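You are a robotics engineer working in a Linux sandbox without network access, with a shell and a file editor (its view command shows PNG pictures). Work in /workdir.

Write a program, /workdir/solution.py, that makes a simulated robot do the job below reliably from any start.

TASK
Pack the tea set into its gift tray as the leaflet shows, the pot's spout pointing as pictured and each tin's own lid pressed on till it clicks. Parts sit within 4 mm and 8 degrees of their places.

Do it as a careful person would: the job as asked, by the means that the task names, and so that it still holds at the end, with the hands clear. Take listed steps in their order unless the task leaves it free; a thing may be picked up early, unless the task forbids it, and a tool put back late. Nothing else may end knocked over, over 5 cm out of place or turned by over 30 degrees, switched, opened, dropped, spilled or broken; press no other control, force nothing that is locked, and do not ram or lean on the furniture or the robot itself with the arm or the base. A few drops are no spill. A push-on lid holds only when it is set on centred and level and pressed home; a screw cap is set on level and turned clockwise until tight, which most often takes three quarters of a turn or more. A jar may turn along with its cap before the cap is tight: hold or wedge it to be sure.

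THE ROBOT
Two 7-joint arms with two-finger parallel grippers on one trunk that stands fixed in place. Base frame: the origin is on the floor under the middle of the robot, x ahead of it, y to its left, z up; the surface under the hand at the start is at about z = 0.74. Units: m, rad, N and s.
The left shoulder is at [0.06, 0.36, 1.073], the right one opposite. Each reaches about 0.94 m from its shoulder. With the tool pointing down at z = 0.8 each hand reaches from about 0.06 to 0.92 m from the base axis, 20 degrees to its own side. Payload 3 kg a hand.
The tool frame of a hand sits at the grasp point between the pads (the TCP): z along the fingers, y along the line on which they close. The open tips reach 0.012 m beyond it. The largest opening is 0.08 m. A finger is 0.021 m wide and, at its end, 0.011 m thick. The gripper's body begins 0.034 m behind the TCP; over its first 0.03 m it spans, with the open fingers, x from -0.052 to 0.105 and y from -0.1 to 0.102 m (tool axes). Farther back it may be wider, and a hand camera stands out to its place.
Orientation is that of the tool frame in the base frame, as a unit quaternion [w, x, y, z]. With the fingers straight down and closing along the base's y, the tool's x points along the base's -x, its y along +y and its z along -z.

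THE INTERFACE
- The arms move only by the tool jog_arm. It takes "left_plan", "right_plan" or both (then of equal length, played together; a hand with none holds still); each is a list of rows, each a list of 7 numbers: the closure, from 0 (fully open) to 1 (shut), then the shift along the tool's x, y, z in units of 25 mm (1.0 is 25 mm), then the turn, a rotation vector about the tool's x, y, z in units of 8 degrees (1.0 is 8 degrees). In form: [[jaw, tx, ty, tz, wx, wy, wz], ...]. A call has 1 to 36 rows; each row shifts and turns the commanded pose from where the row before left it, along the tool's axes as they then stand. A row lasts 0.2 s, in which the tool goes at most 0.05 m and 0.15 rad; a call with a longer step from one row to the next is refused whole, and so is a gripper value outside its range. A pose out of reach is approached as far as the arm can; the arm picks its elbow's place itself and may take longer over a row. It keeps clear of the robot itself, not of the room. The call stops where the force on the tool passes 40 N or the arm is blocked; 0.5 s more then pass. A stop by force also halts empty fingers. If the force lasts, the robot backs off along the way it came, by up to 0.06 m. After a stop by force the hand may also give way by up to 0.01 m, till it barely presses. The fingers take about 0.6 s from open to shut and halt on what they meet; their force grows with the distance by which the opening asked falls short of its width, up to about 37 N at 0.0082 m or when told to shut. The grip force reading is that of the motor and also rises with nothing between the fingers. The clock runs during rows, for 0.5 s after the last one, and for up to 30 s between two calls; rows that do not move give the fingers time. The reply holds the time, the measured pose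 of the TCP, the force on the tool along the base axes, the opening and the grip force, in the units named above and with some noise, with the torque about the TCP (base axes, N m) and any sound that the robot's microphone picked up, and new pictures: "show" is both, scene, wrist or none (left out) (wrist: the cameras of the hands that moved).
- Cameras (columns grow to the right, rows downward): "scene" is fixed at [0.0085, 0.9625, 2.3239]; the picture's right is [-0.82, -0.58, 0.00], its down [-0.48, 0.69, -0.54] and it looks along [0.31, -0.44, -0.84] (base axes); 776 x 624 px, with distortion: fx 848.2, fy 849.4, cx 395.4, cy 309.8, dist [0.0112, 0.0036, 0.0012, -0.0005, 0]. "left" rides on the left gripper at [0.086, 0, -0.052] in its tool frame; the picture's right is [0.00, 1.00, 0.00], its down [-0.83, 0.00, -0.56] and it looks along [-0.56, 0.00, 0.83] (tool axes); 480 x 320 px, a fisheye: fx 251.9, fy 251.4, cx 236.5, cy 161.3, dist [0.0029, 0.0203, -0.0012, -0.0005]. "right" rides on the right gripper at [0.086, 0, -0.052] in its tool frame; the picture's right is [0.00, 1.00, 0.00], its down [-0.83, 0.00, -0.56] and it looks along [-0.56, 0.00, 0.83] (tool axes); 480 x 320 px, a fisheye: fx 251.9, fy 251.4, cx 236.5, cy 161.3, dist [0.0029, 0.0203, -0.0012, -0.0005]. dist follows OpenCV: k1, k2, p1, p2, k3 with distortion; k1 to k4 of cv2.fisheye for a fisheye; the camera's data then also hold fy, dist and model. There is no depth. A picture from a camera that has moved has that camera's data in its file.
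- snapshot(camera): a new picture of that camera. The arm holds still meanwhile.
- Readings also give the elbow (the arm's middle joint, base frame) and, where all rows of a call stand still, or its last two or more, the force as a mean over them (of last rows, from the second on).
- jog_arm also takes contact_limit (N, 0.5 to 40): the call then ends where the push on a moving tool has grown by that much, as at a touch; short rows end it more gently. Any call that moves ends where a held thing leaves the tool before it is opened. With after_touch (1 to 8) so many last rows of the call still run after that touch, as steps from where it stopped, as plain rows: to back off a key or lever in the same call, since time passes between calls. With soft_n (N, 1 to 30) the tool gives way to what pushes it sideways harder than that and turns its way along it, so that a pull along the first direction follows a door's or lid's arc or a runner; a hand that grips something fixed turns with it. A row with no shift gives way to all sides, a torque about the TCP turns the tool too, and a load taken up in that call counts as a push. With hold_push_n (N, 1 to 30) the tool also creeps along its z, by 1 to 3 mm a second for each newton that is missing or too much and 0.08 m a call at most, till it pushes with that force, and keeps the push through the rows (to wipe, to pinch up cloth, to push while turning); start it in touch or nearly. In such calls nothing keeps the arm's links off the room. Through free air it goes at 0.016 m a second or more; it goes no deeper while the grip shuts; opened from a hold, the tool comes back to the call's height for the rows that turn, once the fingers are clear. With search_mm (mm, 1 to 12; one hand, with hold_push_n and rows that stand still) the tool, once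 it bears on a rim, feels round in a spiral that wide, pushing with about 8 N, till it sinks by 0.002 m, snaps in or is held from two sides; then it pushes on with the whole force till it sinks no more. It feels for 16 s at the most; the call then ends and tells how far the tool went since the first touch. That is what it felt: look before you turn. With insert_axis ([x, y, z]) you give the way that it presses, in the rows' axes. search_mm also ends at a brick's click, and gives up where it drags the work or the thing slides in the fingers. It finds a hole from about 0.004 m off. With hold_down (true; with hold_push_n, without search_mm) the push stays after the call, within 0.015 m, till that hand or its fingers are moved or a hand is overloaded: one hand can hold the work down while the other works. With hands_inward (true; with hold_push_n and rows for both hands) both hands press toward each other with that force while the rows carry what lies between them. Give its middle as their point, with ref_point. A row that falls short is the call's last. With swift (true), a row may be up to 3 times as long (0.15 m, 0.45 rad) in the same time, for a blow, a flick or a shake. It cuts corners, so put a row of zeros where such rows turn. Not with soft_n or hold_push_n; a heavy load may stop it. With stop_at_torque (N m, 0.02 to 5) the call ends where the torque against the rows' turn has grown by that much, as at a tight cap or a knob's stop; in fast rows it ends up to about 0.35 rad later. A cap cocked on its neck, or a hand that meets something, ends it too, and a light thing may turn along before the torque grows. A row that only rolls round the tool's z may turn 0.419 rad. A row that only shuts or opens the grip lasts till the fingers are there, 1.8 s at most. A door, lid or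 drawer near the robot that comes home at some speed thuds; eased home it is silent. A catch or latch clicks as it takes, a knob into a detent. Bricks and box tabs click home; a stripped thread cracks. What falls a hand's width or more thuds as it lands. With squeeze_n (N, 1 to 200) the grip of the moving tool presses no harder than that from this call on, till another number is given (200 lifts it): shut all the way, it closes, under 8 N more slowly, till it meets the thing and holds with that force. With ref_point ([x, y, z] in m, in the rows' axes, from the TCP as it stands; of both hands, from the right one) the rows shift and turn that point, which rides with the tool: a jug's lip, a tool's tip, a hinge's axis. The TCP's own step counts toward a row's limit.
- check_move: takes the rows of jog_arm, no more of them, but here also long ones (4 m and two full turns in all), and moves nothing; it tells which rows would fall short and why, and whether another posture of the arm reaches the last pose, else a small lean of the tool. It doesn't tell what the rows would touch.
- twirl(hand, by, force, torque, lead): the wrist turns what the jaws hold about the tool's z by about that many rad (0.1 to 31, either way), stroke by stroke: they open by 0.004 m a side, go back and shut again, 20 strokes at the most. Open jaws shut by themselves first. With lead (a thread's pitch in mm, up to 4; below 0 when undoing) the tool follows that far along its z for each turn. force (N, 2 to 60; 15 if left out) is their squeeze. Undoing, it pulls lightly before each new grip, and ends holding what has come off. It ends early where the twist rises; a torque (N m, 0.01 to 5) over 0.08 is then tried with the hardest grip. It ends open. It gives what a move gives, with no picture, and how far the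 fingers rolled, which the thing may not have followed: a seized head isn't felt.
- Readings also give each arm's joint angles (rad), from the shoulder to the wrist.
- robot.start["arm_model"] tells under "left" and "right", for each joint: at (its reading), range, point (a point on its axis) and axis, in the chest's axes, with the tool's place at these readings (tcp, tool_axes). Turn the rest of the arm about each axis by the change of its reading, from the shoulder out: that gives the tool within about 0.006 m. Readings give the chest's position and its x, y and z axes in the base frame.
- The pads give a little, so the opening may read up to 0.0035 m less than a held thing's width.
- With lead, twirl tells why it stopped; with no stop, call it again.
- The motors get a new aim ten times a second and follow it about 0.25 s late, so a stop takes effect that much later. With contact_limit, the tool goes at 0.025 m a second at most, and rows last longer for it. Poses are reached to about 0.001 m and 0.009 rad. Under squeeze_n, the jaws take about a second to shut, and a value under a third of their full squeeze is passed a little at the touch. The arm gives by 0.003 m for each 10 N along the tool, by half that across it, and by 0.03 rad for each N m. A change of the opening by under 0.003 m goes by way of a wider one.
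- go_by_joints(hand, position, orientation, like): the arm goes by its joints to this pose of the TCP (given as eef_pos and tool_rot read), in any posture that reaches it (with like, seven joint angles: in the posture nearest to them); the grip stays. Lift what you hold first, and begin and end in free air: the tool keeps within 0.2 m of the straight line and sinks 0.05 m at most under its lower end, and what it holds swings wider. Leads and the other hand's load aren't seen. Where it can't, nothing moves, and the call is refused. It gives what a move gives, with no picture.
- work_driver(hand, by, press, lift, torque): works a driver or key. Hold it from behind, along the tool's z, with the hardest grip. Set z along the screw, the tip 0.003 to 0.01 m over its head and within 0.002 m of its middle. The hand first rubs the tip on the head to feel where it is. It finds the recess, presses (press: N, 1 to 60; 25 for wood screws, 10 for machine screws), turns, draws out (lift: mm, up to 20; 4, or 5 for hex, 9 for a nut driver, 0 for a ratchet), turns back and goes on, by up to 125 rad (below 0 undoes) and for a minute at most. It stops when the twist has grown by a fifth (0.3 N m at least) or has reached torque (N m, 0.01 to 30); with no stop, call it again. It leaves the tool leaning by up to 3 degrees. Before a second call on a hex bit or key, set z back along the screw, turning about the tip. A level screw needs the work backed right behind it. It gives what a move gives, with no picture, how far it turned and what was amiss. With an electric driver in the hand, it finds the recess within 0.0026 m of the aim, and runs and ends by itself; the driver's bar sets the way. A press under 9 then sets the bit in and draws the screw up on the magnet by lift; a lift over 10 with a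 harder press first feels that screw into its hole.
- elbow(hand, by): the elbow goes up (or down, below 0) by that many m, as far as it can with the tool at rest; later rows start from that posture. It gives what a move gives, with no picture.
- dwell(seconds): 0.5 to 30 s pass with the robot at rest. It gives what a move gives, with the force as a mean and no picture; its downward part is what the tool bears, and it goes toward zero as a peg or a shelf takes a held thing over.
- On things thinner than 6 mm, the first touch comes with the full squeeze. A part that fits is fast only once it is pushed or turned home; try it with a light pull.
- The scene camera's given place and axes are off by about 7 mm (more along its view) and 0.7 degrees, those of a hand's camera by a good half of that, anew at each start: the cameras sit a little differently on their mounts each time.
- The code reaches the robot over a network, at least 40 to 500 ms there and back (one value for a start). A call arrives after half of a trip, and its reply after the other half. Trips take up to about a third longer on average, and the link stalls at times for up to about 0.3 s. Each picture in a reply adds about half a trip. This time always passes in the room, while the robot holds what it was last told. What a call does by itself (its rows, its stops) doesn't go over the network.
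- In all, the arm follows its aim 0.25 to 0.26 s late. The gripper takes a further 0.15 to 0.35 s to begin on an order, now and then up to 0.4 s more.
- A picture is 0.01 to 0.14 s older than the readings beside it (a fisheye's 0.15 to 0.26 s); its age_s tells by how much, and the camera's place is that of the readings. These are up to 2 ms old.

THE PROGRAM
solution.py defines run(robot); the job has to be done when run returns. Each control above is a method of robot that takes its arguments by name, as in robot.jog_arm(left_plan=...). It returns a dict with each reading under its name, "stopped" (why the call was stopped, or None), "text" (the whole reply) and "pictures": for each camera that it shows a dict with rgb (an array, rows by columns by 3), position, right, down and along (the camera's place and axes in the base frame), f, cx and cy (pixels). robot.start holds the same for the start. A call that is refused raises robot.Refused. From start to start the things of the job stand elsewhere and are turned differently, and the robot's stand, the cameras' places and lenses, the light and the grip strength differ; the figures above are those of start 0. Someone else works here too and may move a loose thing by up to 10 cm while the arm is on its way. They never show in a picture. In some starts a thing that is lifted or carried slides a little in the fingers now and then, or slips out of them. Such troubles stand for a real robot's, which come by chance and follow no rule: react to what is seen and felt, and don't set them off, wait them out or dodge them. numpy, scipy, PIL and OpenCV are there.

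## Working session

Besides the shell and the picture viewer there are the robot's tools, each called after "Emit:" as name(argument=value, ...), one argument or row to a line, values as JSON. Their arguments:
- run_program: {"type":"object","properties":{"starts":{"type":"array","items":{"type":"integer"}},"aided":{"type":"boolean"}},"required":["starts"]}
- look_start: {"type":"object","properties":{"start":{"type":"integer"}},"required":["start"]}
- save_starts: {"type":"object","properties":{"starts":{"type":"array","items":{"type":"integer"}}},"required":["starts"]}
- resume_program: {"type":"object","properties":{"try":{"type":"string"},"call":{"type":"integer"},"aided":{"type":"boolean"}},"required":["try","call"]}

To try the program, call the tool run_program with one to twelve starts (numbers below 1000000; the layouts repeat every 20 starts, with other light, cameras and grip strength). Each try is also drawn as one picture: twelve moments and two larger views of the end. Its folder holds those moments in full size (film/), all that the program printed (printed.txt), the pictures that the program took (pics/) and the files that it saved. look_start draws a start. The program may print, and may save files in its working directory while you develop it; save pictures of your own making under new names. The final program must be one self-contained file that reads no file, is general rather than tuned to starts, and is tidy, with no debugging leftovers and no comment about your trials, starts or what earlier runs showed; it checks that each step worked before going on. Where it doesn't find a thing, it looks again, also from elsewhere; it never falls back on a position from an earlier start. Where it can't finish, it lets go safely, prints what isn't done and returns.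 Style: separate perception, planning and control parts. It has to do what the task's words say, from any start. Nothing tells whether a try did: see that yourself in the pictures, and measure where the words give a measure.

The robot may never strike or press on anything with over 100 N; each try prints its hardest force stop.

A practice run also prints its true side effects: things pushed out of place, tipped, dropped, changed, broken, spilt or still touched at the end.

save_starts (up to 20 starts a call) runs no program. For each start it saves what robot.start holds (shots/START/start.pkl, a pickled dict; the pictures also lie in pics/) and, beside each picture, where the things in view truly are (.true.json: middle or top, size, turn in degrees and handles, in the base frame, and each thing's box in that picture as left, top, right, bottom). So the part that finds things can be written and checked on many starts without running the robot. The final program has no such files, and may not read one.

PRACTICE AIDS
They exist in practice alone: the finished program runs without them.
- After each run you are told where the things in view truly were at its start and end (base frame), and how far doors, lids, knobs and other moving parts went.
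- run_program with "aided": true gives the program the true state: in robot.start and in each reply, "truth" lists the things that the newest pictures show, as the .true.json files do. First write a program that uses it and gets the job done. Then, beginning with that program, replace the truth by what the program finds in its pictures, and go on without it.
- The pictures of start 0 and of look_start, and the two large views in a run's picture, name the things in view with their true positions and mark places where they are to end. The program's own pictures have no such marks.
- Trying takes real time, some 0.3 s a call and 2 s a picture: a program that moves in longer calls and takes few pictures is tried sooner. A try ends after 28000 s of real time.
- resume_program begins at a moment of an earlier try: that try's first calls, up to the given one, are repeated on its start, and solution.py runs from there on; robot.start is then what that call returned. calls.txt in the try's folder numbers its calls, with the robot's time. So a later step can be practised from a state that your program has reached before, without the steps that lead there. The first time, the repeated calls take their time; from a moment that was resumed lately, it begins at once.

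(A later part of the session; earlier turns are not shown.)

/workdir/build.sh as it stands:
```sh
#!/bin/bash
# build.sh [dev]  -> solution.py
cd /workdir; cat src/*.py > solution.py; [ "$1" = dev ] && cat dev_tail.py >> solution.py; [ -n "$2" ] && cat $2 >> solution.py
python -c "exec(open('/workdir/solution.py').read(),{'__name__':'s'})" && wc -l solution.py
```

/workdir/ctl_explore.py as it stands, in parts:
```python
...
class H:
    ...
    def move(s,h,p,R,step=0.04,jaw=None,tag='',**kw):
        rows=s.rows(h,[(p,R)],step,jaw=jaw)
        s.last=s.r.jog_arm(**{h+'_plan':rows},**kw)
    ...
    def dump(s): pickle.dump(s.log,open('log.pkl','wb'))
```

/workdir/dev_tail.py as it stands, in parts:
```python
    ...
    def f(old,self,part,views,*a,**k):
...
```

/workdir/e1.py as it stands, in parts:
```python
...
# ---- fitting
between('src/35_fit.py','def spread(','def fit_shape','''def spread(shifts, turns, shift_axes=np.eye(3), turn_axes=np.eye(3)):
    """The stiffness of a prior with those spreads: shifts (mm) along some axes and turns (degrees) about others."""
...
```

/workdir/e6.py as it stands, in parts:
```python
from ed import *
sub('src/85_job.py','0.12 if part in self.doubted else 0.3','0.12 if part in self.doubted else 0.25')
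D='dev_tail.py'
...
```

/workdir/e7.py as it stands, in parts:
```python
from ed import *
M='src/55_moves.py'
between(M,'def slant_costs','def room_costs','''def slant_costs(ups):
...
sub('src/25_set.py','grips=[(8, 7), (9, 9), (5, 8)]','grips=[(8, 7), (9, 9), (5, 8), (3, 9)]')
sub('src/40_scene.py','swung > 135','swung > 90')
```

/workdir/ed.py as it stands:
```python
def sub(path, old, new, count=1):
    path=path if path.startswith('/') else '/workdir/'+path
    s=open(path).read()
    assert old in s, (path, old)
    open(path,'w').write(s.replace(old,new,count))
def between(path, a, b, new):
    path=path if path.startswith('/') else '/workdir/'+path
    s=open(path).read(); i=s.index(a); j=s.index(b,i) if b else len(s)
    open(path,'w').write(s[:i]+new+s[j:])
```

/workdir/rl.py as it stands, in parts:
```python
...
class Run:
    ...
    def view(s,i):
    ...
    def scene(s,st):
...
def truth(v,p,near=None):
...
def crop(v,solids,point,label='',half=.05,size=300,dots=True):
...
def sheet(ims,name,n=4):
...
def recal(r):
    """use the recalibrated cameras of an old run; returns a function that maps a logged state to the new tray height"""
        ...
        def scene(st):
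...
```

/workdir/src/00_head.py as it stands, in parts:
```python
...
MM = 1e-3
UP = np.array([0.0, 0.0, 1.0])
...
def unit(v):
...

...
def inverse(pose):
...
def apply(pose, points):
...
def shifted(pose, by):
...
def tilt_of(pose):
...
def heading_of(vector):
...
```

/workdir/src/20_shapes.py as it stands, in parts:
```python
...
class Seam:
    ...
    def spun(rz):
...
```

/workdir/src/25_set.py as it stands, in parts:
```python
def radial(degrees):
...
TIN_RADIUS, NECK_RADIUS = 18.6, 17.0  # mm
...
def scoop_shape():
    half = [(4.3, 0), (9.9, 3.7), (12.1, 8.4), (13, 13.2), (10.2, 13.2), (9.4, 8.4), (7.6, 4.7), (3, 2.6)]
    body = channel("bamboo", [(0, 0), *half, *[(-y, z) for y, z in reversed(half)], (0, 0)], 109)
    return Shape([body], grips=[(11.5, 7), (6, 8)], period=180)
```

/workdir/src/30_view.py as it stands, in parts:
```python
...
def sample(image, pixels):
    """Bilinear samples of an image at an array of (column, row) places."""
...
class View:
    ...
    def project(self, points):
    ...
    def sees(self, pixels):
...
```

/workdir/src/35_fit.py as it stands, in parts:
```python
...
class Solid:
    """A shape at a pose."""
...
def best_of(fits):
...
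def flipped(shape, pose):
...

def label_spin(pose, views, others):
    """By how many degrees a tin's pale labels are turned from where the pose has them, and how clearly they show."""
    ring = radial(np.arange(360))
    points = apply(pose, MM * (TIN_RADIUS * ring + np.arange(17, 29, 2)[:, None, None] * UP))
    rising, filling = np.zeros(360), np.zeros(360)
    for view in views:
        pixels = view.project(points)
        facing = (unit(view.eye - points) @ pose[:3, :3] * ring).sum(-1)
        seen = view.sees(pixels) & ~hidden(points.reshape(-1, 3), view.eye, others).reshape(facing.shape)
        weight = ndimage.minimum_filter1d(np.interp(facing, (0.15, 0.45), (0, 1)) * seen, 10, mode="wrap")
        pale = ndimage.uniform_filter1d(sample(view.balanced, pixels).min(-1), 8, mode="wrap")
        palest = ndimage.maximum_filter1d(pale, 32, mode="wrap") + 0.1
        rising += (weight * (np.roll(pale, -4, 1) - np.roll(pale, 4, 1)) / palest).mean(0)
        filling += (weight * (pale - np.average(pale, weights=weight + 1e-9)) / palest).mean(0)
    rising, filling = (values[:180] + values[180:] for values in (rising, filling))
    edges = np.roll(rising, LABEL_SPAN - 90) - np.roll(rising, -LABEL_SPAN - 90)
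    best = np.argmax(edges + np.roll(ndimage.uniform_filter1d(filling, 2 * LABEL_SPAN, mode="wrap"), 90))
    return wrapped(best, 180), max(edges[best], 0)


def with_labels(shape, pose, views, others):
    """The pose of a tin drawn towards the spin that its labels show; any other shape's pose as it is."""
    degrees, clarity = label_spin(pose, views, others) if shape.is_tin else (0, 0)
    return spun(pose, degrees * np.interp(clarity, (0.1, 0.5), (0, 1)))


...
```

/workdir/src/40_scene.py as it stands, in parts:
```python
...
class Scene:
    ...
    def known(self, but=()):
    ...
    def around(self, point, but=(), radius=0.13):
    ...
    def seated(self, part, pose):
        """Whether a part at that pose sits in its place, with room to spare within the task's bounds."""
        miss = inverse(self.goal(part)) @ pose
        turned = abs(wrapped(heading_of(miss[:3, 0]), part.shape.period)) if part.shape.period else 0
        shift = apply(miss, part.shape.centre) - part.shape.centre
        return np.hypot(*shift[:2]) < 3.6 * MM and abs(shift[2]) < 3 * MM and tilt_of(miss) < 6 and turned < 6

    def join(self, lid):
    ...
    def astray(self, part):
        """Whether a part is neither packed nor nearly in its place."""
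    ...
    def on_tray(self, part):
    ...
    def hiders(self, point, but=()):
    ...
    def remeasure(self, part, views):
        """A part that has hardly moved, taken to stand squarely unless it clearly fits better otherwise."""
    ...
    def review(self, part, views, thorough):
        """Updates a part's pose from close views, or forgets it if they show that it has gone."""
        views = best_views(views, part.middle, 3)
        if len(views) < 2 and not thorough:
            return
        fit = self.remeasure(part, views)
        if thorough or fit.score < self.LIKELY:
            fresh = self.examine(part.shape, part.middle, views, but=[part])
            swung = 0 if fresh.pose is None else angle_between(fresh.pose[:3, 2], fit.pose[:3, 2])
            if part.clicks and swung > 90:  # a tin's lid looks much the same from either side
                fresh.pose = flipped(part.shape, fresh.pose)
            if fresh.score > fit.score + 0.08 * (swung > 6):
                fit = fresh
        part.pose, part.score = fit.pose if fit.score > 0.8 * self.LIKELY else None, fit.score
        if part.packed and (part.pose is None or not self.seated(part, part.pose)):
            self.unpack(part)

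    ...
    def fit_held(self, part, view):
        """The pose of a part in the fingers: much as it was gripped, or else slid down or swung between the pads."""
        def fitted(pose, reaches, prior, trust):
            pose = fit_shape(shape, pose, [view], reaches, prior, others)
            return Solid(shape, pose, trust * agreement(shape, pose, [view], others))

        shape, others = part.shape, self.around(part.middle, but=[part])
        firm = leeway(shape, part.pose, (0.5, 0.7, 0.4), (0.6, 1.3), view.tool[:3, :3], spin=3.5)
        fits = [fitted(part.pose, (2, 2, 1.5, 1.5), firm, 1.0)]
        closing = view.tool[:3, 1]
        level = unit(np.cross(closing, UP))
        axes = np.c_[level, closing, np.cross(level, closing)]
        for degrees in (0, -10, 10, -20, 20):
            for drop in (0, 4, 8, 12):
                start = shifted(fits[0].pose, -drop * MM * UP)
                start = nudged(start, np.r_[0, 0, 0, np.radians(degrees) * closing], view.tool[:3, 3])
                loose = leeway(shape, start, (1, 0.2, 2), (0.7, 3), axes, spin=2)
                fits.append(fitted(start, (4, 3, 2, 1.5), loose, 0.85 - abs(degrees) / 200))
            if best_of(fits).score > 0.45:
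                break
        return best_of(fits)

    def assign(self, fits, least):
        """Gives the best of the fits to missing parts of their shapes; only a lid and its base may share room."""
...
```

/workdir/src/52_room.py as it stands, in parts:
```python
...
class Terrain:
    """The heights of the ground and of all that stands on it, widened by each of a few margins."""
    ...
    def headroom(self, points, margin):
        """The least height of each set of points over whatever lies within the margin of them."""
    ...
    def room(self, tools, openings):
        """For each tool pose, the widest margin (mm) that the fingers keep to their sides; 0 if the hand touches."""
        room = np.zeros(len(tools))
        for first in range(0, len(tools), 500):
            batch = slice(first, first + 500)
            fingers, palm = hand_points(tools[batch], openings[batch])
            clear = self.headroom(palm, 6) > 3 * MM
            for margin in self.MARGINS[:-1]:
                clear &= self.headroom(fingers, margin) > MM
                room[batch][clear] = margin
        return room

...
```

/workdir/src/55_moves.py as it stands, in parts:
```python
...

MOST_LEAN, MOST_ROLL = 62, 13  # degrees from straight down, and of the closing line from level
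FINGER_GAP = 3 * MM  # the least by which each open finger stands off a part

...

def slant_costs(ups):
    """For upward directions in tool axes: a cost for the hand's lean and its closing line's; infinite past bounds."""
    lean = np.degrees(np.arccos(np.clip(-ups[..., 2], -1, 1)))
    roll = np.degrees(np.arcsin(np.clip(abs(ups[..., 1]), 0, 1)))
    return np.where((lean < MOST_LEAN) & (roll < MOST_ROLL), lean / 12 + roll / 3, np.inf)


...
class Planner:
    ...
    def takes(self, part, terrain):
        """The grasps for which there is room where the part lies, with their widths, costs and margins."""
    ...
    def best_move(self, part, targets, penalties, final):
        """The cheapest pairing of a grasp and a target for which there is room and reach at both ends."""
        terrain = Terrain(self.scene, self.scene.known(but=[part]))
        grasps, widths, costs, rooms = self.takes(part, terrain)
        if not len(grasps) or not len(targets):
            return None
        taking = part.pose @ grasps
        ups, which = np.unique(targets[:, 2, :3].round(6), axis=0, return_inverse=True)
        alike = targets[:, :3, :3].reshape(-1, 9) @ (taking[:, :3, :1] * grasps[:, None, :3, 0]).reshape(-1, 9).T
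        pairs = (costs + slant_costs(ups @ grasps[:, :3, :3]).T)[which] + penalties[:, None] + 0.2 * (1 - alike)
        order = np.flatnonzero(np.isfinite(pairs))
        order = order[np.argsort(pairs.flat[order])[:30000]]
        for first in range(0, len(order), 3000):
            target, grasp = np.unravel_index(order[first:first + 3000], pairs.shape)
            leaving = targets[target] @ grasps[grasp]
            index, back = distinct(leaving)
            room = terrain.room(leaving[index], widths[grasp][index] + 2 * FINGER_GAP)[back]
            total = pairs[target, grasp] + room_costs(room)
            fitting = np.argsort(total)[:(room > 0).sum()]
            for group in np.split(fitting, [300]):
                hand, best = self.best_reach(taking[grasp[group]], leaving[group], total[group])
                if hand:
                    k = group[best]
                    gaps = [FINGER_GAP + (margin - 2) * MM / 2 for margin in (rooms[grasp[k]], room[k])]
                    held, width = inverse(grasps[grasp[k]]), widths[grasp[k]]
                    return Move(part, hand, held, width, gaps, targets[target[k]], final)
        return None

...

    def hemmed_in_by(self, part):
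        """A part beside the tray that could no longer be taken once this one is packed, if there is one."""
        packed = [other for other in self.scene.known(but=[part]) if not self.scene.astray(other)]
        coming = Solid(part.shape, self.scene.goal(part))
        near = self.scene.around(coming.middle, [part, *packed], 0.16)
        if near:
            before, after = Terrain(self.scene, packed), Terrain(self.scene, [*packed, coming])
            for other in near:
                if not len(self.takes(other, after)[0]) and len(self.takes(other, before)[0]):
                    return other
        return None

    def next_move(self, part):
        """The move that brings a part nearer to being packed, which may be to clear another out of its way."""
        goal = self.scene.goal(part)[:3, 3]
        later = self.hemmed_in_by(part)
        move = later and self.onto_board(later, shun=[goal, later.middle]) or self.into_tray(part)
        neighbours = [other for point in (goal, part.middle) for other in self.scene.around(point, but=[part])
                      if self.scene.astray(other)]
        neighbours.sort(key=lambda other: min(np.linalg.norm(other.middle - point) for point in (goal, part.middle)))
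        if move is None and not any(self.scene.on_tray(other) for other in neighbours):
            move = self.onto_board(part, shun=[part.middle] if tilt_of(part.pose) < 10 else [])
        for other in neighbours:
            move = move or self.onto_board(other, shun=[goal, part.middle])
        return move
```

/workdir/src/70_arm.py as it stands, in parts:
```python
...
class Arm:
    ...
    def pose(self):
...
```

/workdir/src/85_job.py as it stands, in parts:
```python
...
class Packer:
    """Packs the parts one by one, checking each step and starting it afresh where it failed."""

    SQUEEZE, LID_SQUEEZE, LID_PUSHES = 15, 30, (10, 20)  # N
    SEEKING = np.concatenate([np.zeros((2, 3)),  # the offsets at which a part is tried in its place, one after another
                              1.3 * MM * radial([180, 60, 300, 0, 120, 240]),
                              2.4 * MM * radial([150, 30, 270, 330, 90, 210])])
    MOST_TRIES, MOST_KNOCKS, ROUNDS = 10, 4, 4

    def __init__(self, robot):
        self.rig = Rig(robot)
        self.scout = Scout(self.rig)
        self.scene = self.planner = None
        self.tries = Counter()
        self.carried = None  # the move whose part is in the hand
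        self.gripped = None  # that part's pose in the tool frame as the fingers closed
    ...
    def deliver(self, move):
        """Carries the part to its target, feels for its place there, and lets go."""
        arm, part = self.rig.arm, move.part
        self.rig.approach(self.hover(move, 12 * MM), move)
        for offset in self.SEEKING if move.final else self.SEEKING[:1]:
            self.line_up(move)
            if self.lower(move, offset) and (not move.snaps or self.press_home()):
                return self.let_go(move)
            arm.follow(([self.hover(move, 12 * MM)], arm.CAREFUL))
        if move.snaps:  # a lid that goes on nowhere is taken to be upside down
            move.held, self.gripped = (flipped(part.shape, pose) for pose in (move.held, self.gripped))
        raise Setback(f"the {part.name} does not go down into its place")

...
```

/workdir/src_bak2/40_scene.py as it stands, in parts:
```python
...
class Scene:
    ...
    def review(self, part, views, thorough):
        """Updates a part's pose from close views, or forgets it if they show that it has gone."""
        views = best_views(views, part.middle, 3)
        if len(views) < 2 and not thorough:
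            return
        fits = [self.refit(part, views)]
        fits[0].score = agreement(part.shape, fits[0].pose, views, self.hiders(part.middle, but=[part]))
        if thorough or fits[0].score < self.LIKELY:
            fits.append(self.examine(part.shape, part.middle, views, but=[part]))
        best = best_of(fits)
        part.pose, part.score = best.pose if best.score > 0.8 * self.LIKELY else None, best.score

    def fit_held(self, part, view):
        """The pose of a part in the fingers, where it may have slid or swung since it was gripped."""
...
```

```bash
cd /workdir; cat > a61.py <<'E'
from rl import *
ims=[]
for name,part,ids in (('013_start201','lid of the red',range(74,96)),('014_start224','lid of the black',range(60,100))):
    r=Run(name); done=set()
    for e in r.events:
        if e['kind'] in('review','refit','held') and part in e['state']['names'][e['part']] and e['pose'] is not None:
            sc=r.scene(e['state']); p=sc.parts[e['part']]
            for i in e['views']:
                if i in ids and i not in done and len(done)<(8 if 'red' in part else 16):
                    done.add(i); ims.append(crop(r.view(i),[],apply(e['pose'],p.shape.centre),'%s v%d %s t%.0f'%(name[-3:],i,e['kind'],tilt_of(e['pose'])),half=.035,size=200))
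sheet(ims,'a.png',8)
E
python a61.py; grep -n "L-black" runs/014_start224/dev.txt | cut -c1-170 | head -70
```

```text
4: 180    examine L-blackT v22 [ 0.61 -0.1 ] 0.32 tilt 0 
8: 209    examine L-blackT v26 [ 0.77 -0.2 ] 0.56 tilt 160 
10: 224 survey [0.5457 0.2057 0.771 ] 30 views; pot 0.75 L-pot 0.77 jug 0.74 redT 0.67 greenT 0.72 blackT 0.80 L-redT 0.87 L-greenT 0.89 L-blackT 0.56 t160 scoop 0.77 tor
120: 735 == advance L-blackT
121: 747    review L-blackT v74 0.68 moved (0.4,0.4,0.1) tilt 160 
122: 750    move L-blackT right SPOT [ 0.61 -0.07] from [ 0.77 -0.2 ] pitch -15>55 head -26>-24 w 37.1 gaps (7.0,7.0)
123: 757    refit L-blackT v76 0.69 moved (0.2,0.1,-0.4) tilt 156 
126: 772    held L-blackT v77 0.80 moved (0.9,0.7,-0.2) tilt 90 
128: 781 == advance L-blackT
129: 799    review L-blackT v78 0.80 moved (24.7,-15.6,-9.0) tilt 180 
130: 802    move L-blackT right SPOT [ 0.63 -0.16] from [ 0.63 -0.08] pitch -30>60 head -149>-98 w 37.0 gaps (7.0,7.0)
131: 816    refit L-blackT v80 0.67 moved (0.1,-0.0,-2.6) tilt 179 
134: 843    held L-blackT v81 0.70 moved (0.5,-0.7,-0.4) tilt 89 
136: 854 == advance L-blackT
137: 869    review L-blackT v82 0.66 moved (-0.2,-0.3,2.0) tilt 91 
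138: 869    move L-blackT right final from [ 0.63 -0.15] pitch 56>-35 head 79>90 w 37.2 gaps (7.0,3.0)
139: 876    refit L-blackT v84 0.67 moved (-0.0,0.1,-0.4) tilt 92 
142: 896    held L-blackT v85 0.74 moved (0.4,0.1,-0.3) tilt 2 
145: 910    held L-blackT v86 0.74 moved (0.4,0.1,-0.3) tilt 1 
148: 923    held L-blackT v87 0.74 moved (0.4,0.1,-0.3) tilt 0 
151: 936    held L-blackT v88 0.75 moved (0.4,0.1,-0.3) tilt 0 
154: 950    held L-blackT v89 0.74 moved (0.4,0.1,-0.3) tilt 0 
157: 961    held L-blackT v90 0.74 moved (0.4,0.1,-0.3) tilt 0 
160: 973    held L-blackT v91 0.73 moved (0.4,0.1,-0.3) tilt 0 
163: 990    held L-blackT v92 0.74 moved (0.3,0.1,-0.3) tilt 0 
166:1004    held L-blackT v93 0.73 moved (0.3,0.1,-0.3) tilt 0 
169:1017    held L-blackT v94 0.75 moved (0.4,0.1,-0.3) tilt 0 
172:1028    held L-blackT v95 0.75 moved (0.4,0.1,-0.3) tilt 1 
175:1041    held L-blackT v96 0.74 moved (0.3,0.1,-0.3) tilt 0 
178:1052    held L-blackT v97 0.74 moved (0.4,0.1,-0.3) tilt 0 
```

View /workdir/v/a.png

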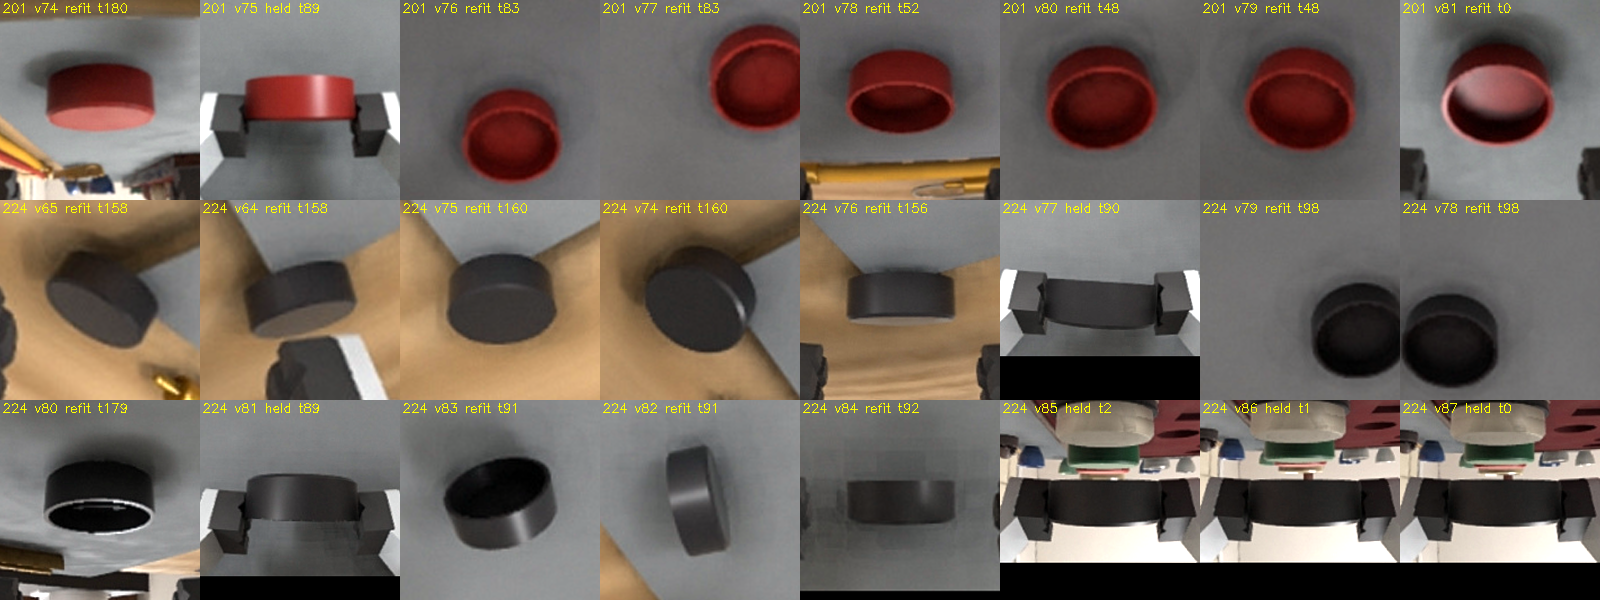

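```bash
cd /workdir; cat > a62.py <<'E'
from rl import *
def measures(shape,pose,v):
    eye=apply(inverse(pose),v.eye); up=eye[2]>shape.centre[2]; face=shape.height*up; facing=abs(unit(eye-face*UP)[2])
    toward=heading_of(eye); arc=np.arange(-50,51,10)
    def b(r,ang,z):
        pts=apply(pose,(np.array(r)[:,None,None]*MM*radial(ang+arc)+z*UP)); px=v.project(pts)
        return np.log(sample(v.balanced,px).mean(-1)+.05),v.sees(px).mean()
    inner,s1=b([13,14,15],toward+180,face); wall,s2=b([18.6],toward,shape.height/2); rim,s3=b([17,17.5,18],toward,face); near,s4=b([12,13,14],toward,face)
    return facing,min(s1,s2),np.median(inner)-np.median(wall),np.median(inner)-np.median(rim.max(0)),np.median(inner)-np.median(near)
rows=[]
for d in sorted(glob.glob('runs/014*'))+['runs/013_start201']:
    r=Run(d[5:]); done=set()
    for e in r.events:
        n=e['state']['names'][e['part']] if 'part' in e else ''
        if e['kind']=='review' and 'lid' in n and 'tin' in n and e['pose'] is not None and e['score']>.5:
            sc=r.scene(e['state']); p=sc.parts[e['part']]
            for i in e['views']:
                if (n,i) in done: continue
                done.add((n,i)); v=r.view(i)
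                if np.linalg.norm(v.eye-e['pose'][:3,3])>.25: continue
                inv=('201' in d and 'red' in n and 76<=i<=95) or ('224' in d and 'black' in n and i in(78,79,83))
                m=measures(p.shape,e['pose'],v)
                if m[0]>.5 and m[1]>.9: rows.append((d[-3:],i,n[11:14],inv,*m))
for c in ('red','gre','bla'):
    x=np.array([r[6:] for r in rows if r[2]==c and not r[3]]); print(c,len(x),'\n',np.percentile(x,[0,2,10,50,100],axis=0).T)
for r in rows:
    if r[3] or r[7]<-.3: print(r[:4],np.round(r[4:],2))
E
python a62.py
```

```text
red 51 
 [[-0.13 -0.05  0.05  0.4   1.25]
 [-0.29 -0.28 -0.24 -0.05  0.21]
 [-0.04 -0.03 -0.03  0.01  0.1 ]]
gre 50 
 [[-0.11 -0.07  0.06  0.46  1.45]
 [-0.28 -0.27 -0.23 -0.12  0.52]
 [-0.03 -0.03 -0.01  0.01  0.43]]
bla 35 
 [[-0.83 -0.41 -0.14  0.3   0.99]
 [-0.55 -0.45 -0.38 -0.12  0.12]
 [-0.06 -0.05 -0.01  0.01  0.1 ]]
('220', 50, 'bla', False) [ 0.63  1.    0.58 -0.33  0.01]
('220', 75, 'bla', False) [ 0.82  1.    0.27 -0.33 -0.  ]
('221', 75, 'bla', False) [ 0.82  1.    0.34 -0.32  0.01]
('221', 79, 'bla', False) [ 0.81  1.    0.35 -0.4   0.01]
('223', 63, 'bla', False) [ 0.65  1.   -0.83 -0.37 -0.04]
('223', 73, 'bla', False) [ 0.83  1.    0.26 -0.35 -0.01]
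('224', 78, 'bla', True) [ 0.78  1.   -0.83 -0.96 -0.71]
('224', 79, 'bla', True) [ 0.78  1.   -0.68 -0.82 -0.65]
('224', 83, 'bla', True) [ 0.53  1.   -1.21 -0.48  0.26]
('226', 81, 'bla', False) [ 0.63  1.    0.22 -0.39 -0.01]
('228', 75, 'bla', False) [ 0.83  1.    0.22 -0.32  0.01]
('231', 75, 'bla', False) [ 0.71  1.    0.31 -0.55  0.01]
('236', 57, 'bla', False) [ 0.75  1.    0.25 -0.31 -0.  ]
('236', 97, 'bla', False) [ 0.58  1.    0.1  -0.4  -0.03]
('201', 79, 'red', True) [ 0.73  1.   -0.36 -0.44 -0.38]
('201', 80, 'red', True) [ 0.74  1.   -0.38 -0.55 -0.49]
```

```bash
cd /workdir; python - <<'E'
from ed import *
sub('src/35_fit.py','''def label_spin(pose''','''def right_way_up(lid, views):
    """A tin lid's pose, turned over if it has the shut side where the views show the dark hollow, or the reverse."""
    shape, votes = lid.shape, round(lid.pose[2, 2]) / 2
    for view in views:
        eye = apply(inverse(lid.pose), view.eye) - shape.centre
        face, arc = shape.height * UP * (eye[2] > 0), MM * radial(heading_of(eye) + np.arange(-50, 51, 10))
        spots = np.array([face - 14 * arc, face + 13 * arc, shape.centre + TIN_RADIUS * arc])
        pixels = view.project(apply(lid.pose, spots))
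        if abs(unit(eye)[2]) > 0.55 and view.sees(pixels).all():
            far, near, wall = np.median(np.log(sample(view.balanced, pixels).mean(-1) + 0.05), axis=1)
            votes += np.sign(eye[2]) * (-1 if min(wall - far, abs(near - far)) > 0.15 else 1)
    return flipped(shape, lid.pose) if votes < 0 else lid.pose


def label_spin(pose''')
sub('src/40_scene.py','''            if fresh.score > fit.score + 0.08 * (swung > 6):
                fit = fresh
''','''            if fresh.score > fit.score + (0.08 if swung > 6 else 0.02):
                fit = fresh
            if part.clicks:
                fit.pose = right_way_up(fit, views)
''')
sub('src/85_job.py','''        if move.snaps:  # a lid that goes on nowhere is taken to be upside down
            move.held, self.gripped = (flipped(part.shape, pose) for pose in (move.held, self.gripped))
''','')
sub('src/85_job.py','MOST_TRIES, MOST_KNOCKS, ROUNDS = 10, 4, 4','MOST_TRIES, MOST_KNOCKS, ROUNDS = 16, 4, 4')
sub('src/55_moves.py','''MOST_LEAN, MOST_ROLL = 62, 13  # degrees from straight down, and of the closing line from level
''','''MOST_LEAN, PRESSING_LEAN = 62, 25  # degrees of the fingers from straight down: at all, and to press a lid on
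MOST_ROLL = 13  # degrees of the closing line from level
''')
sub('src/55_moves.py','def slant_costs(ups):','def slant_costs(ups, most_lean=MOST_LEAN):')
sub('src/55_moves.py','(lean < MOST_LEAN) & (roll','(lean < most_lean) & (roll')
sub('src/55_moves.py','''        pairs = (costs + slant_costs(ups @ grasps[:, :3, :3]).T)[which] + penalties[:, None] + 0.2 * (1 - alike)
''','''        slants = slant_costs(ups @ grasps[:, :3, :3], PRESSING_LEAN if final and part.clicks else MOST_LEAN)
        pairs = (costs + slants.T)[which] + penalties[:, None] + 0.2 * (1 - alike)
''')
between('src/55_moves.py','    def hemmed_in_by','    def next_move','''    def hemmed_in_by(self, part):
        """A part beside the tray that could hardly be taken once this one is packed, if there is one."""
        packed = [other for other in self.scene.known(but=[part]) if not self.scene.astray(other)]
        goal = self.scene.goal(part)
        for other in self.scene.around(goal[:3, 3], [part, *packed], 0.16):
            coming = Solid(part.shape, shifted(goal, 8 * MM * unit(other.middle - goal[:3, 3]) + 3 * MM * UP))
            before, after = Terrain(self.scene, packed), Terrain(self.scene, [*packed, coming])
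            if not len(self.takes(other, after)[0]) and len(self.takes(other, before)[0]):
                return other
        return None

''')
sub('src/52_room.py','''            clear = self.headroom(palm, 6) > 3 * MM
            for margin in self.MARGINS[:-1]:
                clear &= self.headroom(fingers, margin) > MM
                room[batch][clear] = margin
''','''            for margin, palm_margin in ((2, 4), (4, 6), (6, 6), (10, 6)):
                clear = (self.headroom(fingers, margin) > MM) & (self.headroom(palm, palm_margin) > 3 * MM)
                room[batch][clear] = margin
''')
sub('src/40_scene.py','''        return np.hypot(*shift[:2]) < 3.6 * MM and abs(shift[2]) < 3 * MM and tilt_of(miss) < 6 and turned < 6
''','''        on_rim = part.shape.long and abs(miss[2, 0]) > np.radians(1.8)
        return (np.hypot(*shift[:2]) < 3.6 * MM and abs(shift[2]) < 3 * MM and tilt_of(miss) < 6 and turned < 6
                and not on_rim)
''')
E
for s in 223 231; do grep -n "greenT" runs/014_start$s/dev.txt | grep -v "L-green" | cut -c1-150; done
```

```text
3: 180    examine greenT v22 [ 0.36 -0.26] 0.00  
8: 202    examine greenT v24 [ 0.57 -0.02] 0.00  
11: 229    examine greenT v28 [ 0.49 -0.37] 0.65 tilt 0 err(1.2,-0.1,-0.7) tilt 0/0 yaw 2
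62: 511 == advance greenT
63: 532    review greenT v52 0.60 moved (-0.4,0.0,0.7) tilt 0 err(0.8,-0.1,0.1) tilt 0/0 yaw 27
64: 533    move greenT right final from [ 0.49 -0.38] pitch -0>0 head 31>60 w 36.8 gaps (7.0,7.0)
65: 539    refit greenT v54 0.64 moved (-0.1,0.1,-0.0) tilt 0 err(0.7,-0.0,0.1) tilt 0/0 yaw 6
68: 559    held greenT v55 0.75 moved (-0.5,-0.3,-0.3) tilt 1 err(-0.4,0.2,-0.7) tilt 1/0 yaw 5
72: 575    refit greenT v56 0.63 moved (-0.0,-0.3,0.0) tilt 0 err(-0.0,-0.2,0.3) tilt 0/0 yaw 2
73: 575    seated greenT True (-0.6,0.7,0.0) tilt 0.0 yaw -3.1
113: 762    refit greenT v71 0.71 moved (0.3,1.8,-1.8) tilt 2 err(-0.2,0.5,1.5) tilt 2/0 yaw 1
114: 762    seated greenT True (-3.4,0.9,-1.8) tilt 2.5 yaw -4.1
231:1351    seated greenT True (-2.6,0.8,-1.8) tilt 1.3 yaw -3.3
232:1351    review greenT v118 0.68 moved (0.0,-0.2,-0.0) tilt 1 err(-1.0,-0.4,1.7) tilt 1/0 yaw 2
262:1389    pot 0.62 L-pot 0.70 jug 0.72 redT 0.54 greenT 0.68 blackT 0.63 scoop 0.80 tortoise 0.61 cup1(gre 0.78 cup2(whi 0.73 cup3(blu 0.78 cup4(blu
4: 189    examine greenT v22 [ 0.58 -0.13] 0.73 tilt 0 err(0.2,0.7,0.0) tilt 0/0 yaw -0
68: 527 == advance greenT
69: 540    review greenT v55 0.71 moved (-0.4,-1.8,-0.8) tilt 0 err(0.5,-0.7,0.0) tilt 0/0 yaw 4
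70: 541    move greenT left final from [ 0.58 -0.13] pitch 0>0 head 29>-59 w 36.8 gaps (7.0,7.0)
71: 548    refit greenT v57 0.73 moved (-0.1,0.2,0.8) tilt 0 err(0.5,-0.5,0.9) tilt 0/0 yaw 4
74: 565    held greenT v58 0.73 moved (-0.2,-0.0,-0.4) tilt 0 err(0.5,0.1,0.6) tilt 0/0 yaw 3
78: 583    refit greenT v59 0.64 moved (0.1,-0.0,0.1) tilt 0 err(0.1,-0.7,1.0) tilt 0/0 yaw 3
79: 583    seated greenT True (0.9,0.1,-0.0) tilt 0.0 yaw 0.2
121: 789    refit greenT v74 0.47 moved (0.4,1.4,-0.0) tilt 0 err(0.5,-0.5,3.5) tilt 0/0 yaw 3
122: 789    seated greenT True (0.4,1.1,-0.0) tilt 0.0 yaw -2.6
251:1424    seated greenT True (-1.4,-0.8,-1.5) tilt 1.3 yaw -4.1
252:1424    review greenT v126 0.75 moved (-1.6,1.3,-1.5) tilt 1 err(-1.6,0.5,2.4) tilt 1/0 yaw 2
282:1456    pot 0.60 L-pot 0.77 jug 0.72 redT 0.56 greenT 0.75 blackT 0.60 scoop 0.72 tortoise 0.59 cup1(gre 0.78 cup2(whi 0.82 cup3(blu 0.82 cup4(blu
```

```bash
cd /workdir; cat > a63.py <<'E'
"""collect tin label cases: pose (true yaw), views"""
from rl import *
import sys
C=[]
for d in sorted(glob.glob('runs/%s*'%sys.argv[1])):
    r=recal(Run(d[5:])); done=set()
    for e in r.events:
        if e['kind'] not in('refit','held') or e['pose'] is None: continue
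        sc=r.scene(e['state']); p=sc.parts[e['part']]
        if not p.shape.is_tin or e['score']<.4: continue
        vs=[r.view(i) for i in e['views']]; t=truth(vs[0],p)
        if not t or t['tilt']>3 or tilt_of(e['pose'])>4 or np.linalg.norm(vs[0].eye-p.middle)>.21: continue
        if e['kind']=='held': f=sc.fit_held(p,vs[0])
        else: f=sc.remeasure(p,vs)
        others=sc.hiders(p.middle,but=[p]); pose=spun(f.pose,t['yaw']-heading_of(f.pose[:3,0]))
        deg,cl=label_spin(pose,vs,others)
        C.append((d[-3:],e['views'],p.name,e['kind'],sc.on_tray(p),deg,cl,pose))
pickle.dump(C,open('cache/a63.pkl','wb'))
for kind,tray,n in (('refit',False,2),('refit',False,3),('held',True,1),('refit',True,1),('refit',True,2)):
    x=np.array([c[5:7] for c in C if c[3]==kind and c[4]==tray and len(c[1])==n]); g=x[x[:,1]>.3]
    print(kind,tray,n,len(x),len(g),'mean %.1f'%np.median(g[:,0]),np.percentile(abs(g[:,0]),[50,90,100]))
for c in C:
    if abs(c[5])>4 and c[6]>.2: print(c[:5],c[5],'%.2f'%c[6])
E
python a63.py 014
```

```text
refit False 2 48 42 mean 0.0 [1. 2. 4.]
refit False 3 34 34 mean 1.0 [1. 2. 4.]
held True 1 51 43 mean 1.0 [2.  3.8 4. ]
refit True 1 66 44 mean 1.0 [1. 3. 3.]
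refit True 2 43 43 mean 0.0 [1. 2. 3.]
('223', [52, 53], 'green tin', 'refit', False) 57.0 0.29
```

```bash
cd /workdir; python - <<'E'
from ed import *
sub('src/35_fit.py','''    return spun(pose, degrees * np.interp(clarity, (0.1, 0.5), (0, 1)))''','''    return spun(pose, degrees * np.interp(clarity, (0.1, 0.5), (0, 1)) * np.interp(abs(degrees), (4, 8), (0.6, 1)))''')
sub('src/40_scene.py','''                break
        return best_of(fits)
''','''                break
        best = best_of(fits)
        return Solid(shape, with_labels(shape, best.pose, [view], others), best.score)
''')
sub('src/40_scene.py','tilt_of(miss) < 6 and turned < 6','tilt_of(miss) < 6 and turned < 5.5')
E
cat t7.py | head -60; cat > a64.py <<'E'
from rl import *
n=0
for d in sorted(glob.glob('runs/014*'))+['runs/013_start201']:
    r=Run(d[5:])
    for e in r.events:
        nm=e['state']['names'][e['part']] if 'part' in e else ''
        if e['kind']=='review' and e['kw'].get('thorough') and 'lid' in nm and 'tin' in nm and e['pose'] is not None:
            sc=r.scene(e['state']); p=sc.parts[e['part']]; vs=[r.view(i) for i in e['views']]
            a=right_way_up(Solid(p.shape,e['pose']),vs); b=right_way_up(Solid(p.shape,flipped(p.shape,e['pose'])),vs); n+=1
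            if tilt_of(a)>45 or tilt_of(b)>45 or tilt_of(e['pose'])>45: print(d[-3:],e['views'],nm,'%.0f -> %.0f %.0f'%(tilt_of(e['pose']),tilt_of(a),tilt_of(b)))
print(n)
E
python a64.py
```

```text
from rl import *
import sys,time
def scene_of(s):
    V,cams,tray,q,T,d=load(s); sc=Scene(tray); sc.board,sc.board_half,cl,P=pickle.load(open(f'cache/scene{s}.pkl','rb'))
    for p,(a,b) in zip(sc.parts,P): p.pose,p.score=a,b
    W=[v for v in V if v.tag in('first','cal','survey')]
    # repair wrong survey poses from the truth
    used=[]
    for p in sc.parts:
        tt=[t for t in T if t['name']==tname(p) and not any(t is u for u in used)]
        if not tt: continue
        t=min(tt,key=lambda t:np.linalg.norm(p.middle-t['centre'])) if p.pose is not None else tt[0]; used.append(t)
        if t.get('tilt',0)<3: p.pose=placed(p.shape,turn('z',t['yaw']),np.array(t['centre']))
        elif p.pose is None or abs(tilt_of(p.pose)-t['tilt'])>8 or np.linalg.norm(p.middle-t['centre'])>.008:
            c=np.array(t['centre']); f=sc.examine(p.shape,c,best_views(V,c,3),but=[p]); p.pose=f.pose; print('   re-examined',short(p),'%.2f t%.0f/%d'%(f.score,tilt_of(f.pose),t['tilt']))
    sc.find_leaflet(W); sc.map_clutter(W)
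    return sc,d
if __name__=='__main__':
  for s in map(int,sys.argv[1:]):
    f=f'cache/plan{s}.pkl'
    if not os.path.exists(f):
        sc,d=scene_of(s); pickle.dump((sc.tray,sc.board,sc.board_half,sc.colourful,sc.leaflet,[p.pose for p in sc.parts],{k:v for k,v in d['start'].items() if k!='pictures'}),open(f,'wb'))
    tray,b,bh,c,l,P,start=pickle.load(open(f,'rb')); sc=Scene(tray); sc.board,sc.board_half,sc.colourful,sc.leaflet=b,bh,c,l
    for p,a in zip(sc.parts,P): p.pose=a
    pl=Planner(sc,{h:Kinematics(start,h) for h in HANDS}); out=[]; t0=time.time()
    for p in sc.parts:
        for k in range(5):
            m=pl.next_move(p)
            if m is None: out.append('!!'+short(p)+' NONE'); p.pose=sc.goal(p); p.packed=True; break
            a,b=m.part.pose@inverse(m.held),m.target@inverse(m.held); la,lb=[np.sign(x[2,0])*(180-tilt_of(x)) for x in(a,b)]
            o=short(m.part)+':'+m.hand[0]
            if abs(la)>3 or abs(lb)>3: o+='(%.0f>%.0f)'%(la,lb)
            if min(m.gaps)<4.5*MM: o+='[g%.0f/%.0f]'%tuple(np.array(m.gaps)/MM)
            if not m.final: o='~'+o+'t%.0f>%.0f'%(tilt_of(m.part.pose),tilt_of(m.target))
            if len(o)>len(short(m.part))+2: out.append(o)
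            pl.hand=m.hand; m.part.pose=m.target
            if m.final: p.packed=True; break
            if tilt_of(m.target)<30: m.part.pose=pose_of(swing(m.target[:3,2],UP)@m.target[:3,:3],np.r_[m.target[:2,3],sc.board_top])
        else: out.append('!!'+short(p)+' LOOP'); p.pose=sc.goal(p); p.packed=True
    print(s,'%.0fs'%(time.time()-t0),' '.join(out),flush=True)
224 [74, 75] lid of the black tin 160 -> 20 20
224 [78, 79] lid of the black tin 180 -> 180 180
224 [82, 83] lid of the black tin 91 -> 91 91
201 [72, 73] lid of the red tin 180 -> 0 0
201 [76, 77] lid of the red tin 84 -> 84 84
201 [79, 80] lid of the red tin 0 -> 180 180
44
```

```bash
cd /workdir; time (python t7.py 0 1 2 3 4 5 6 7 8 9 > o1.txt 2>&1 & python t7.py 10 11 12 13 14 15 16 17 18 19 > o2.txt 2>&1; wait); cat o1.txt o2.txt
```

```text
0 10s ~redT:r(-16>58)[g3/7]t86>12 ~scoop:lt0>0 L-redT:l[g7/3] L-greenT:r[g7/3] L-blackT:r[g7/4] ~scoop:lt0>0 ~scoop:lt0>0 ~scoop:lt0>0 ~scoop:lt0>0 ~scoop:lt0>0 !!scoop LOOP
1 9s blackT:r(-20>0) L-redT:r[g7/4] L-greenT:r(-17>0)[g5/4] L-blackT:r[g7/4] ~scoop:rt0>0 ~scoop:rt0>0 ~scoop:rt0>0 ~scoop:rt0>0 ~scoop:rt0>0 !!scoop LOOP cup4(blu:l(-23>35)
2 10s ~scoop:lt0>0 ~blackT:r(-24>53)t89>12 L-redT:l[g7/4] L-greenT:l[g7/4] L-blackT:l[g7/4] ~scoop:lt0>0 ~scoop:lt0>0 ~scoop:lt0>0 ~scoop:lt0>0 ~scoop:lt0>0 !!scoop LOOP cup1(gre:l(20>20) cup2(whi:l(20>20) cup3(blu:l(10>10)
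3 9s pot:r(54>0) blackT:r(10>10) L-redT:r[g7/3] L-greenT:r[g7/4] L-blackT:r[g5/4] ~scoop:rt0>0 ~scoop:lt0>0 ~scoop:lt0>0 ~scoop:lt0>0 ~scoop:lt0>0 !!scoop LOOP cup1(gre:l(10>10) cup2(whi:l(20>20) cup5(whi:l(30>30)
4 9s ~scoop:lt0>0 L-redT:r[g7/3] L-greenT:r[g7/4] L-blackT:r(-19>0)[g7/4] ~scoop:rt0>0 ~scoop:rt0>0 ~scoop:rt0>0 ~scoop:rt0>0 ~scoop:rt0>0 !!scoop LOOP
5 8s L-redT:l[g7/4] L-greenT:l(10>10)[g7/4] L-blackT:l[g7/4] ~scoop:lt0>0 ~scoop:lt0>0 ~scoop:lt0>0 ~scoop:lt0>0 ~scoop:lt0>0 !!scoop LOOP
6 8s ~scoop:lt0>0 L-redT:l(24>-5)[g5/4] L-greenT:l[g7/3] L-blackT:r[g5/4] ~scoop:rt0>0 ~scoop:rt0>0 ~scoop:rt0>0 ~scoop:rt0>0 ~scoop:rt0>0 !!scoop LOOP cup5(whi:l(10>10)
7 7s ~scoop:lt0>0 L-redT:r[g7/4] L-greenT:l[g7/3] L-blackT:r(10>10)[g7/4] ~scoop:lt0>0 ~scoop:lt0>0 ~scoop:lt0>0 ~scoop:lt0>0 ~scoop:lt0>0 !!scoop LOOP tortoise:l(30>30) cup2(whi:l(20>20) cup5(whi:l(10>10)
8 9s ~scoop:rt0>0 L-redT:r[g7/4] L-greenT:r[g7/4] L-blackT:r[g7/4] ~scoop:rt0>0 ~scoop:rt0>0 ~scoop:rt0>0 ~scoop:rt0>0 ~scoop:rt0>0 !!scoop LOOP
9 10s pot:r(10>10) ~scoop:l(10>10)t0>0 ~greenT:r(43>-38)t93>12 blackT:r(30>30) L-redT:r(10>10)[g7/4] L-greenT:r[g7/4] L-blackT:l[g7/4] ~scoop:lt0>0 ~scoop:lt0>0 ~scoop:lt0>0 ~scoop:lt0>0 ~scoop:lt0>0 !!scoop LOOP cup1(gre:l(10>10) cup2(whi:l(20>20) cup5(whi:l(-10>-10)
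10 10s ~scoop:lt0>0 redT:r(-9>10) ~blackT:r(44>-33)t89>12 L-redT:r(21>-10)[g7/4] L-greenT:r[g7/3] L-blackT:r(14>-25)[g5/3] ~scoop:rt0>0 ~scoop:rt0>0 ~scoop:rt0>0 ~scoop:rt0>0 ~scoop:rt0>0 !!scoop LOOP
11 9s pot:r(10>10) ~scoop:lt0>0 L-redT:r(20>-5)[g5/4] L-greenT:r(-16>0)[g7/4] L-blackT:l[g5/3] ~scoop:lt0>0 ~scoop:lt0>0 ~scoop:lt0>0 ~scoop:lt0>0 ~scoop:lt0>0 !!scoop LOOP ~tortoise:l(-26>46)[g3/7]t129>60 tortoise:r(55>-5) cup1(gre:l(20>20) cup2(whi:l(10>10) cup4(blu:l(20>20)
12 7s pot:r(10>10) ~scoop:rt0>0 blackT:r(-33>55) L-redT:l[g7/4] L-greenT:l[g7/4] L-blackT:l[g7/4] ~scoop:lt0>0 ~scoop:lt0>0 ~scoop:lt0>0 ~scoop:lt0>0 ~scoop:lt0>0 !!scoop LOOP cup1(gre:l(-10>-10) cup5(whi:l(30>30)
13 7s ~scoop:lt0>0 greenT:r(55>-40)[g5/3] L-redT:r[g7/4] L-greenT:l[g7/4] L-blackT:l[g7/3] ~scoop:lt0>0 ~scoop:lt0>0 ~scoop:lt0>0 ~scoop:lt0>0 ~scoop:lt0>0 !!scoop LOOP
14 10s L-pot:r(31>0) ~scoop:lt0>0 blackT:r(10>10) L-redT:r[g7/4] L-greenT:r(7>20)[g7/4] L-blackT:r(-29>0)[g7/4] ~scoop:lt0>0 ~scoop:lt0>0 ~scoop:lt0>0 ~scoop:lt0>0 ~scoop:lt0>0 !!scoop LOOP cup5(whi:l(-35>30)
15 11s ~greenT:r(52>-35)t87>0 L-redT:l[g7/3] L-greenT:r[g7/4] L-blackT:r[g7/4] ~scoop:lt0>0 ~scoop:rt0>0 ~scoop:rt0>0 ~scoop:rt0>0 ~scoop:rt0>0 !!scoop LOOP
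16 9s pot:r(22>-5) ~scoop:r(-10>-10)t0>0 redT:r(10>10) ~greenT:r(-31>60)t91>0 blackT:l(-10>-10) L-redT:l[g7/3] L-greenT:r(20>20)[g7/4] L-blackT:r(31>10)[g5/4] ~scoop:rt0>0 ~scoop:lt0>0 ~scoop:lt0>0 ~scoop:lt0>0 ~scoop:lt0>0 !!scoop LOOP cup1(gre:l(10>10) cup3(blu:l(30>30)
17 9s L-pot:l(7>-5) ~scoop:lt0>0 ~redT:r(34>-43)t89>12 L-redT:l[g7/3] L-greenT:l[g7/4] L-blackT:l[g7/3] ~scoop:lt0>0 ~scoop:lt0>0 ~scoop:lt0>0 ~scoop:lt0>0 ~scoop:lt0>0 !!scoop LOOP
18 9s ~scoop:lt0>0 L-redT:r(-10>-10)[g7/3] L-greenT:l(10>10)[g7/4] L-blackT:r(-24>10)[g5/4] ~scoop:lt0>0 ~scoop:lt0>0 ~scoop:lt0>0 ~scoop:lt0>0 ~scoop:lt0>0 !!scoop LOOP ~tortoise:l(-8>-25)t25>0 cup1(gre:l(20>20) cup2(whi:l(-20>-20) cup3(blu:l(10>10) cup5(whi:l(-10>-10)
19 12s ~redT:r(-14>56)t90>24 ~greenT:r(25>-41)t90>24 L-redT:r[g7/4] L-greenT:r[g7/4] L-blackT:r[g7/4] ~scoop:l(-20>-20)t0>0 ~scoop:lt0>0 ~scoop:lt0>0 ~scoop:lt0>0 ~scoop:lt0>0 !!scoop LOOP
real	1m35.028s
user	2m57.467s
sys	0m6.027s
```

```bash
cd /workdir; sed -i 's/grips=\[(11.5, 7), (6, 8)\], period=180/grips=[(12, 7.4), (6, 8)], period=180/' src/25_set.py; time (python t7.py 0 1 2 3 4 5 6 7 8 9 > o1.txt 2>&1 & python t7.py 10 11 12 13 14 15 16 17 18 19 > o2.txt 2>&1; wait); cat o1.txt o2.txt | sed -E 's/L-[a-z]+T:[lr]\[g7\/[34]\] //g'
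```

```text
0 8s ~redT:r(-16>58)[g3/7]t86>12 ~scoop:lt0>0 L-blackT:r[g7/4]
1 7s blackT:r(-20>0) L-greenT:r(-17>0)[g5/4] cup4(blu:l(-23>35)
2 7s ~scoop:lt0>0 ~blackT:r(-24>53)t89>12 cup1(gre:l(20>20) cup2(whi:l(20>20) cup3(blu:l(10>10)
3 6s pot:r(54>0) blackT:r(10>10) L-blackT:r[g5/4] cup1(gre:l(10>10) cup2(whi:l(20>20) cup5(whi:l(30>30)
4 6s ~scoop:lt0>0 L-blackT:r(-19>0)[g7/4] scoop:r[g7/4]
5 6s L-greenT:l(10>10)[g7/4] scoop:l[g7/4]
6 7s ~scoop:lt0>0 L-redT:l(24>-5)[g5/4] L-blackT:r[g5/4] cup5(whi:l(10>10)
7 6s ~scoop:lt0>0 L-blackT:r(10>10)[g7/4] tortoise:l(30>30) cup2(whi:l(20>20) cup5(whi:l(10>10)
8 7s ~scoop:r(30>30)t0>0 L-blackT:r[g7/4]
9 8s pot:r(10>10) ~scoop:l(10>10)t0>0 ~greenT:r(43>-38)t93>12 blackT:r(30>30) L-redT:r(10>10)[g7/4] cup1(gre:l(10>10) cup2(whi:l(20>20) cup5(whi:l(-10>-10)
10 8s ~scoop:lt0>0 redT:r(-9>10) ~blackT:r(44>-33)t89>12 L-redT:r(21>-10)[g7/4] L-blackT:r(14>-25)[g5/3]
11 7s pot:r(10>10) ~scoop:lt0>0 L-redT:r(20>-5)[g5/4] L-greenT:r(-16>0)[g7/4] L-blackT:l[g5/3] ~tortoise:l(-26>46)[g3/7]t129>60 tortoise:r(55>-5) cup1(gre:l(20>20) cup2(whi:l(10>10) cup4(blu:l(20>20)
12 5s pot:r(10>10) ~scoop:rt0>0 blackT:r(-33>55) cup1(gre:l(-10>-10) cup5(whi:l(30>30)
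13 5s ~scoop:lt0>0 greenT:r(55>-40)[g5/3] L-blackT:l[g7/3]
14 7s L-pot:r(31>0) ~scoop:lt0>0 blackT:r(10>10) L-greenT:r(7>20)[g7/4] L-blackT:r(-29>0)[g7/4] cup5(whi:l(-35>30)
15 9s ~greenT:r(52>-35)t87>0 L-blackT:r[g7/4]
16 8s pot:r(22>-5) ~scoop:r(-10>-10)t0>0 redT:r(10>10) ~greenT:r(-31>60)t91>0 blackT:l(-10>-10) L-greenT:r(20>20)[g7/4] L-blackT:r(31>10)[g5/4] scoop:r[g7/4] cup1(gre:l(10>10) cup3(blu:l(30>30)
17 8s L-pot:l(7>-5) ~scoop:lt0>0 ~redT:r(34>-43)t89>12 scoop:l[g7/4]
18 7s ~scoop:lt0>0 L-redT:r(-10>-10)[g7/3] L-greenT:l(10>10)[g7/4] L-blackT:r(-24>10)[g5/4] ~tortoise:r(16>40)t25>0 cup1(gre:l(20>20) cup2(whi:l(-20>-20) cup3(blu:l(10>10) cup5(whi:l(-10>-10)
19 11s ~redT:r(-14>56)t90>24 ~greenT:r(25>-41)t90>24 ~scoop:l(-20>-20)t0>0
real	1m15.517s
user	2m18.368s
sys	0m5.277s
```

```bash
cd /workdir; cp -r src src_bak6; ./build.sh dev
```

```text
2582 solution.py
```

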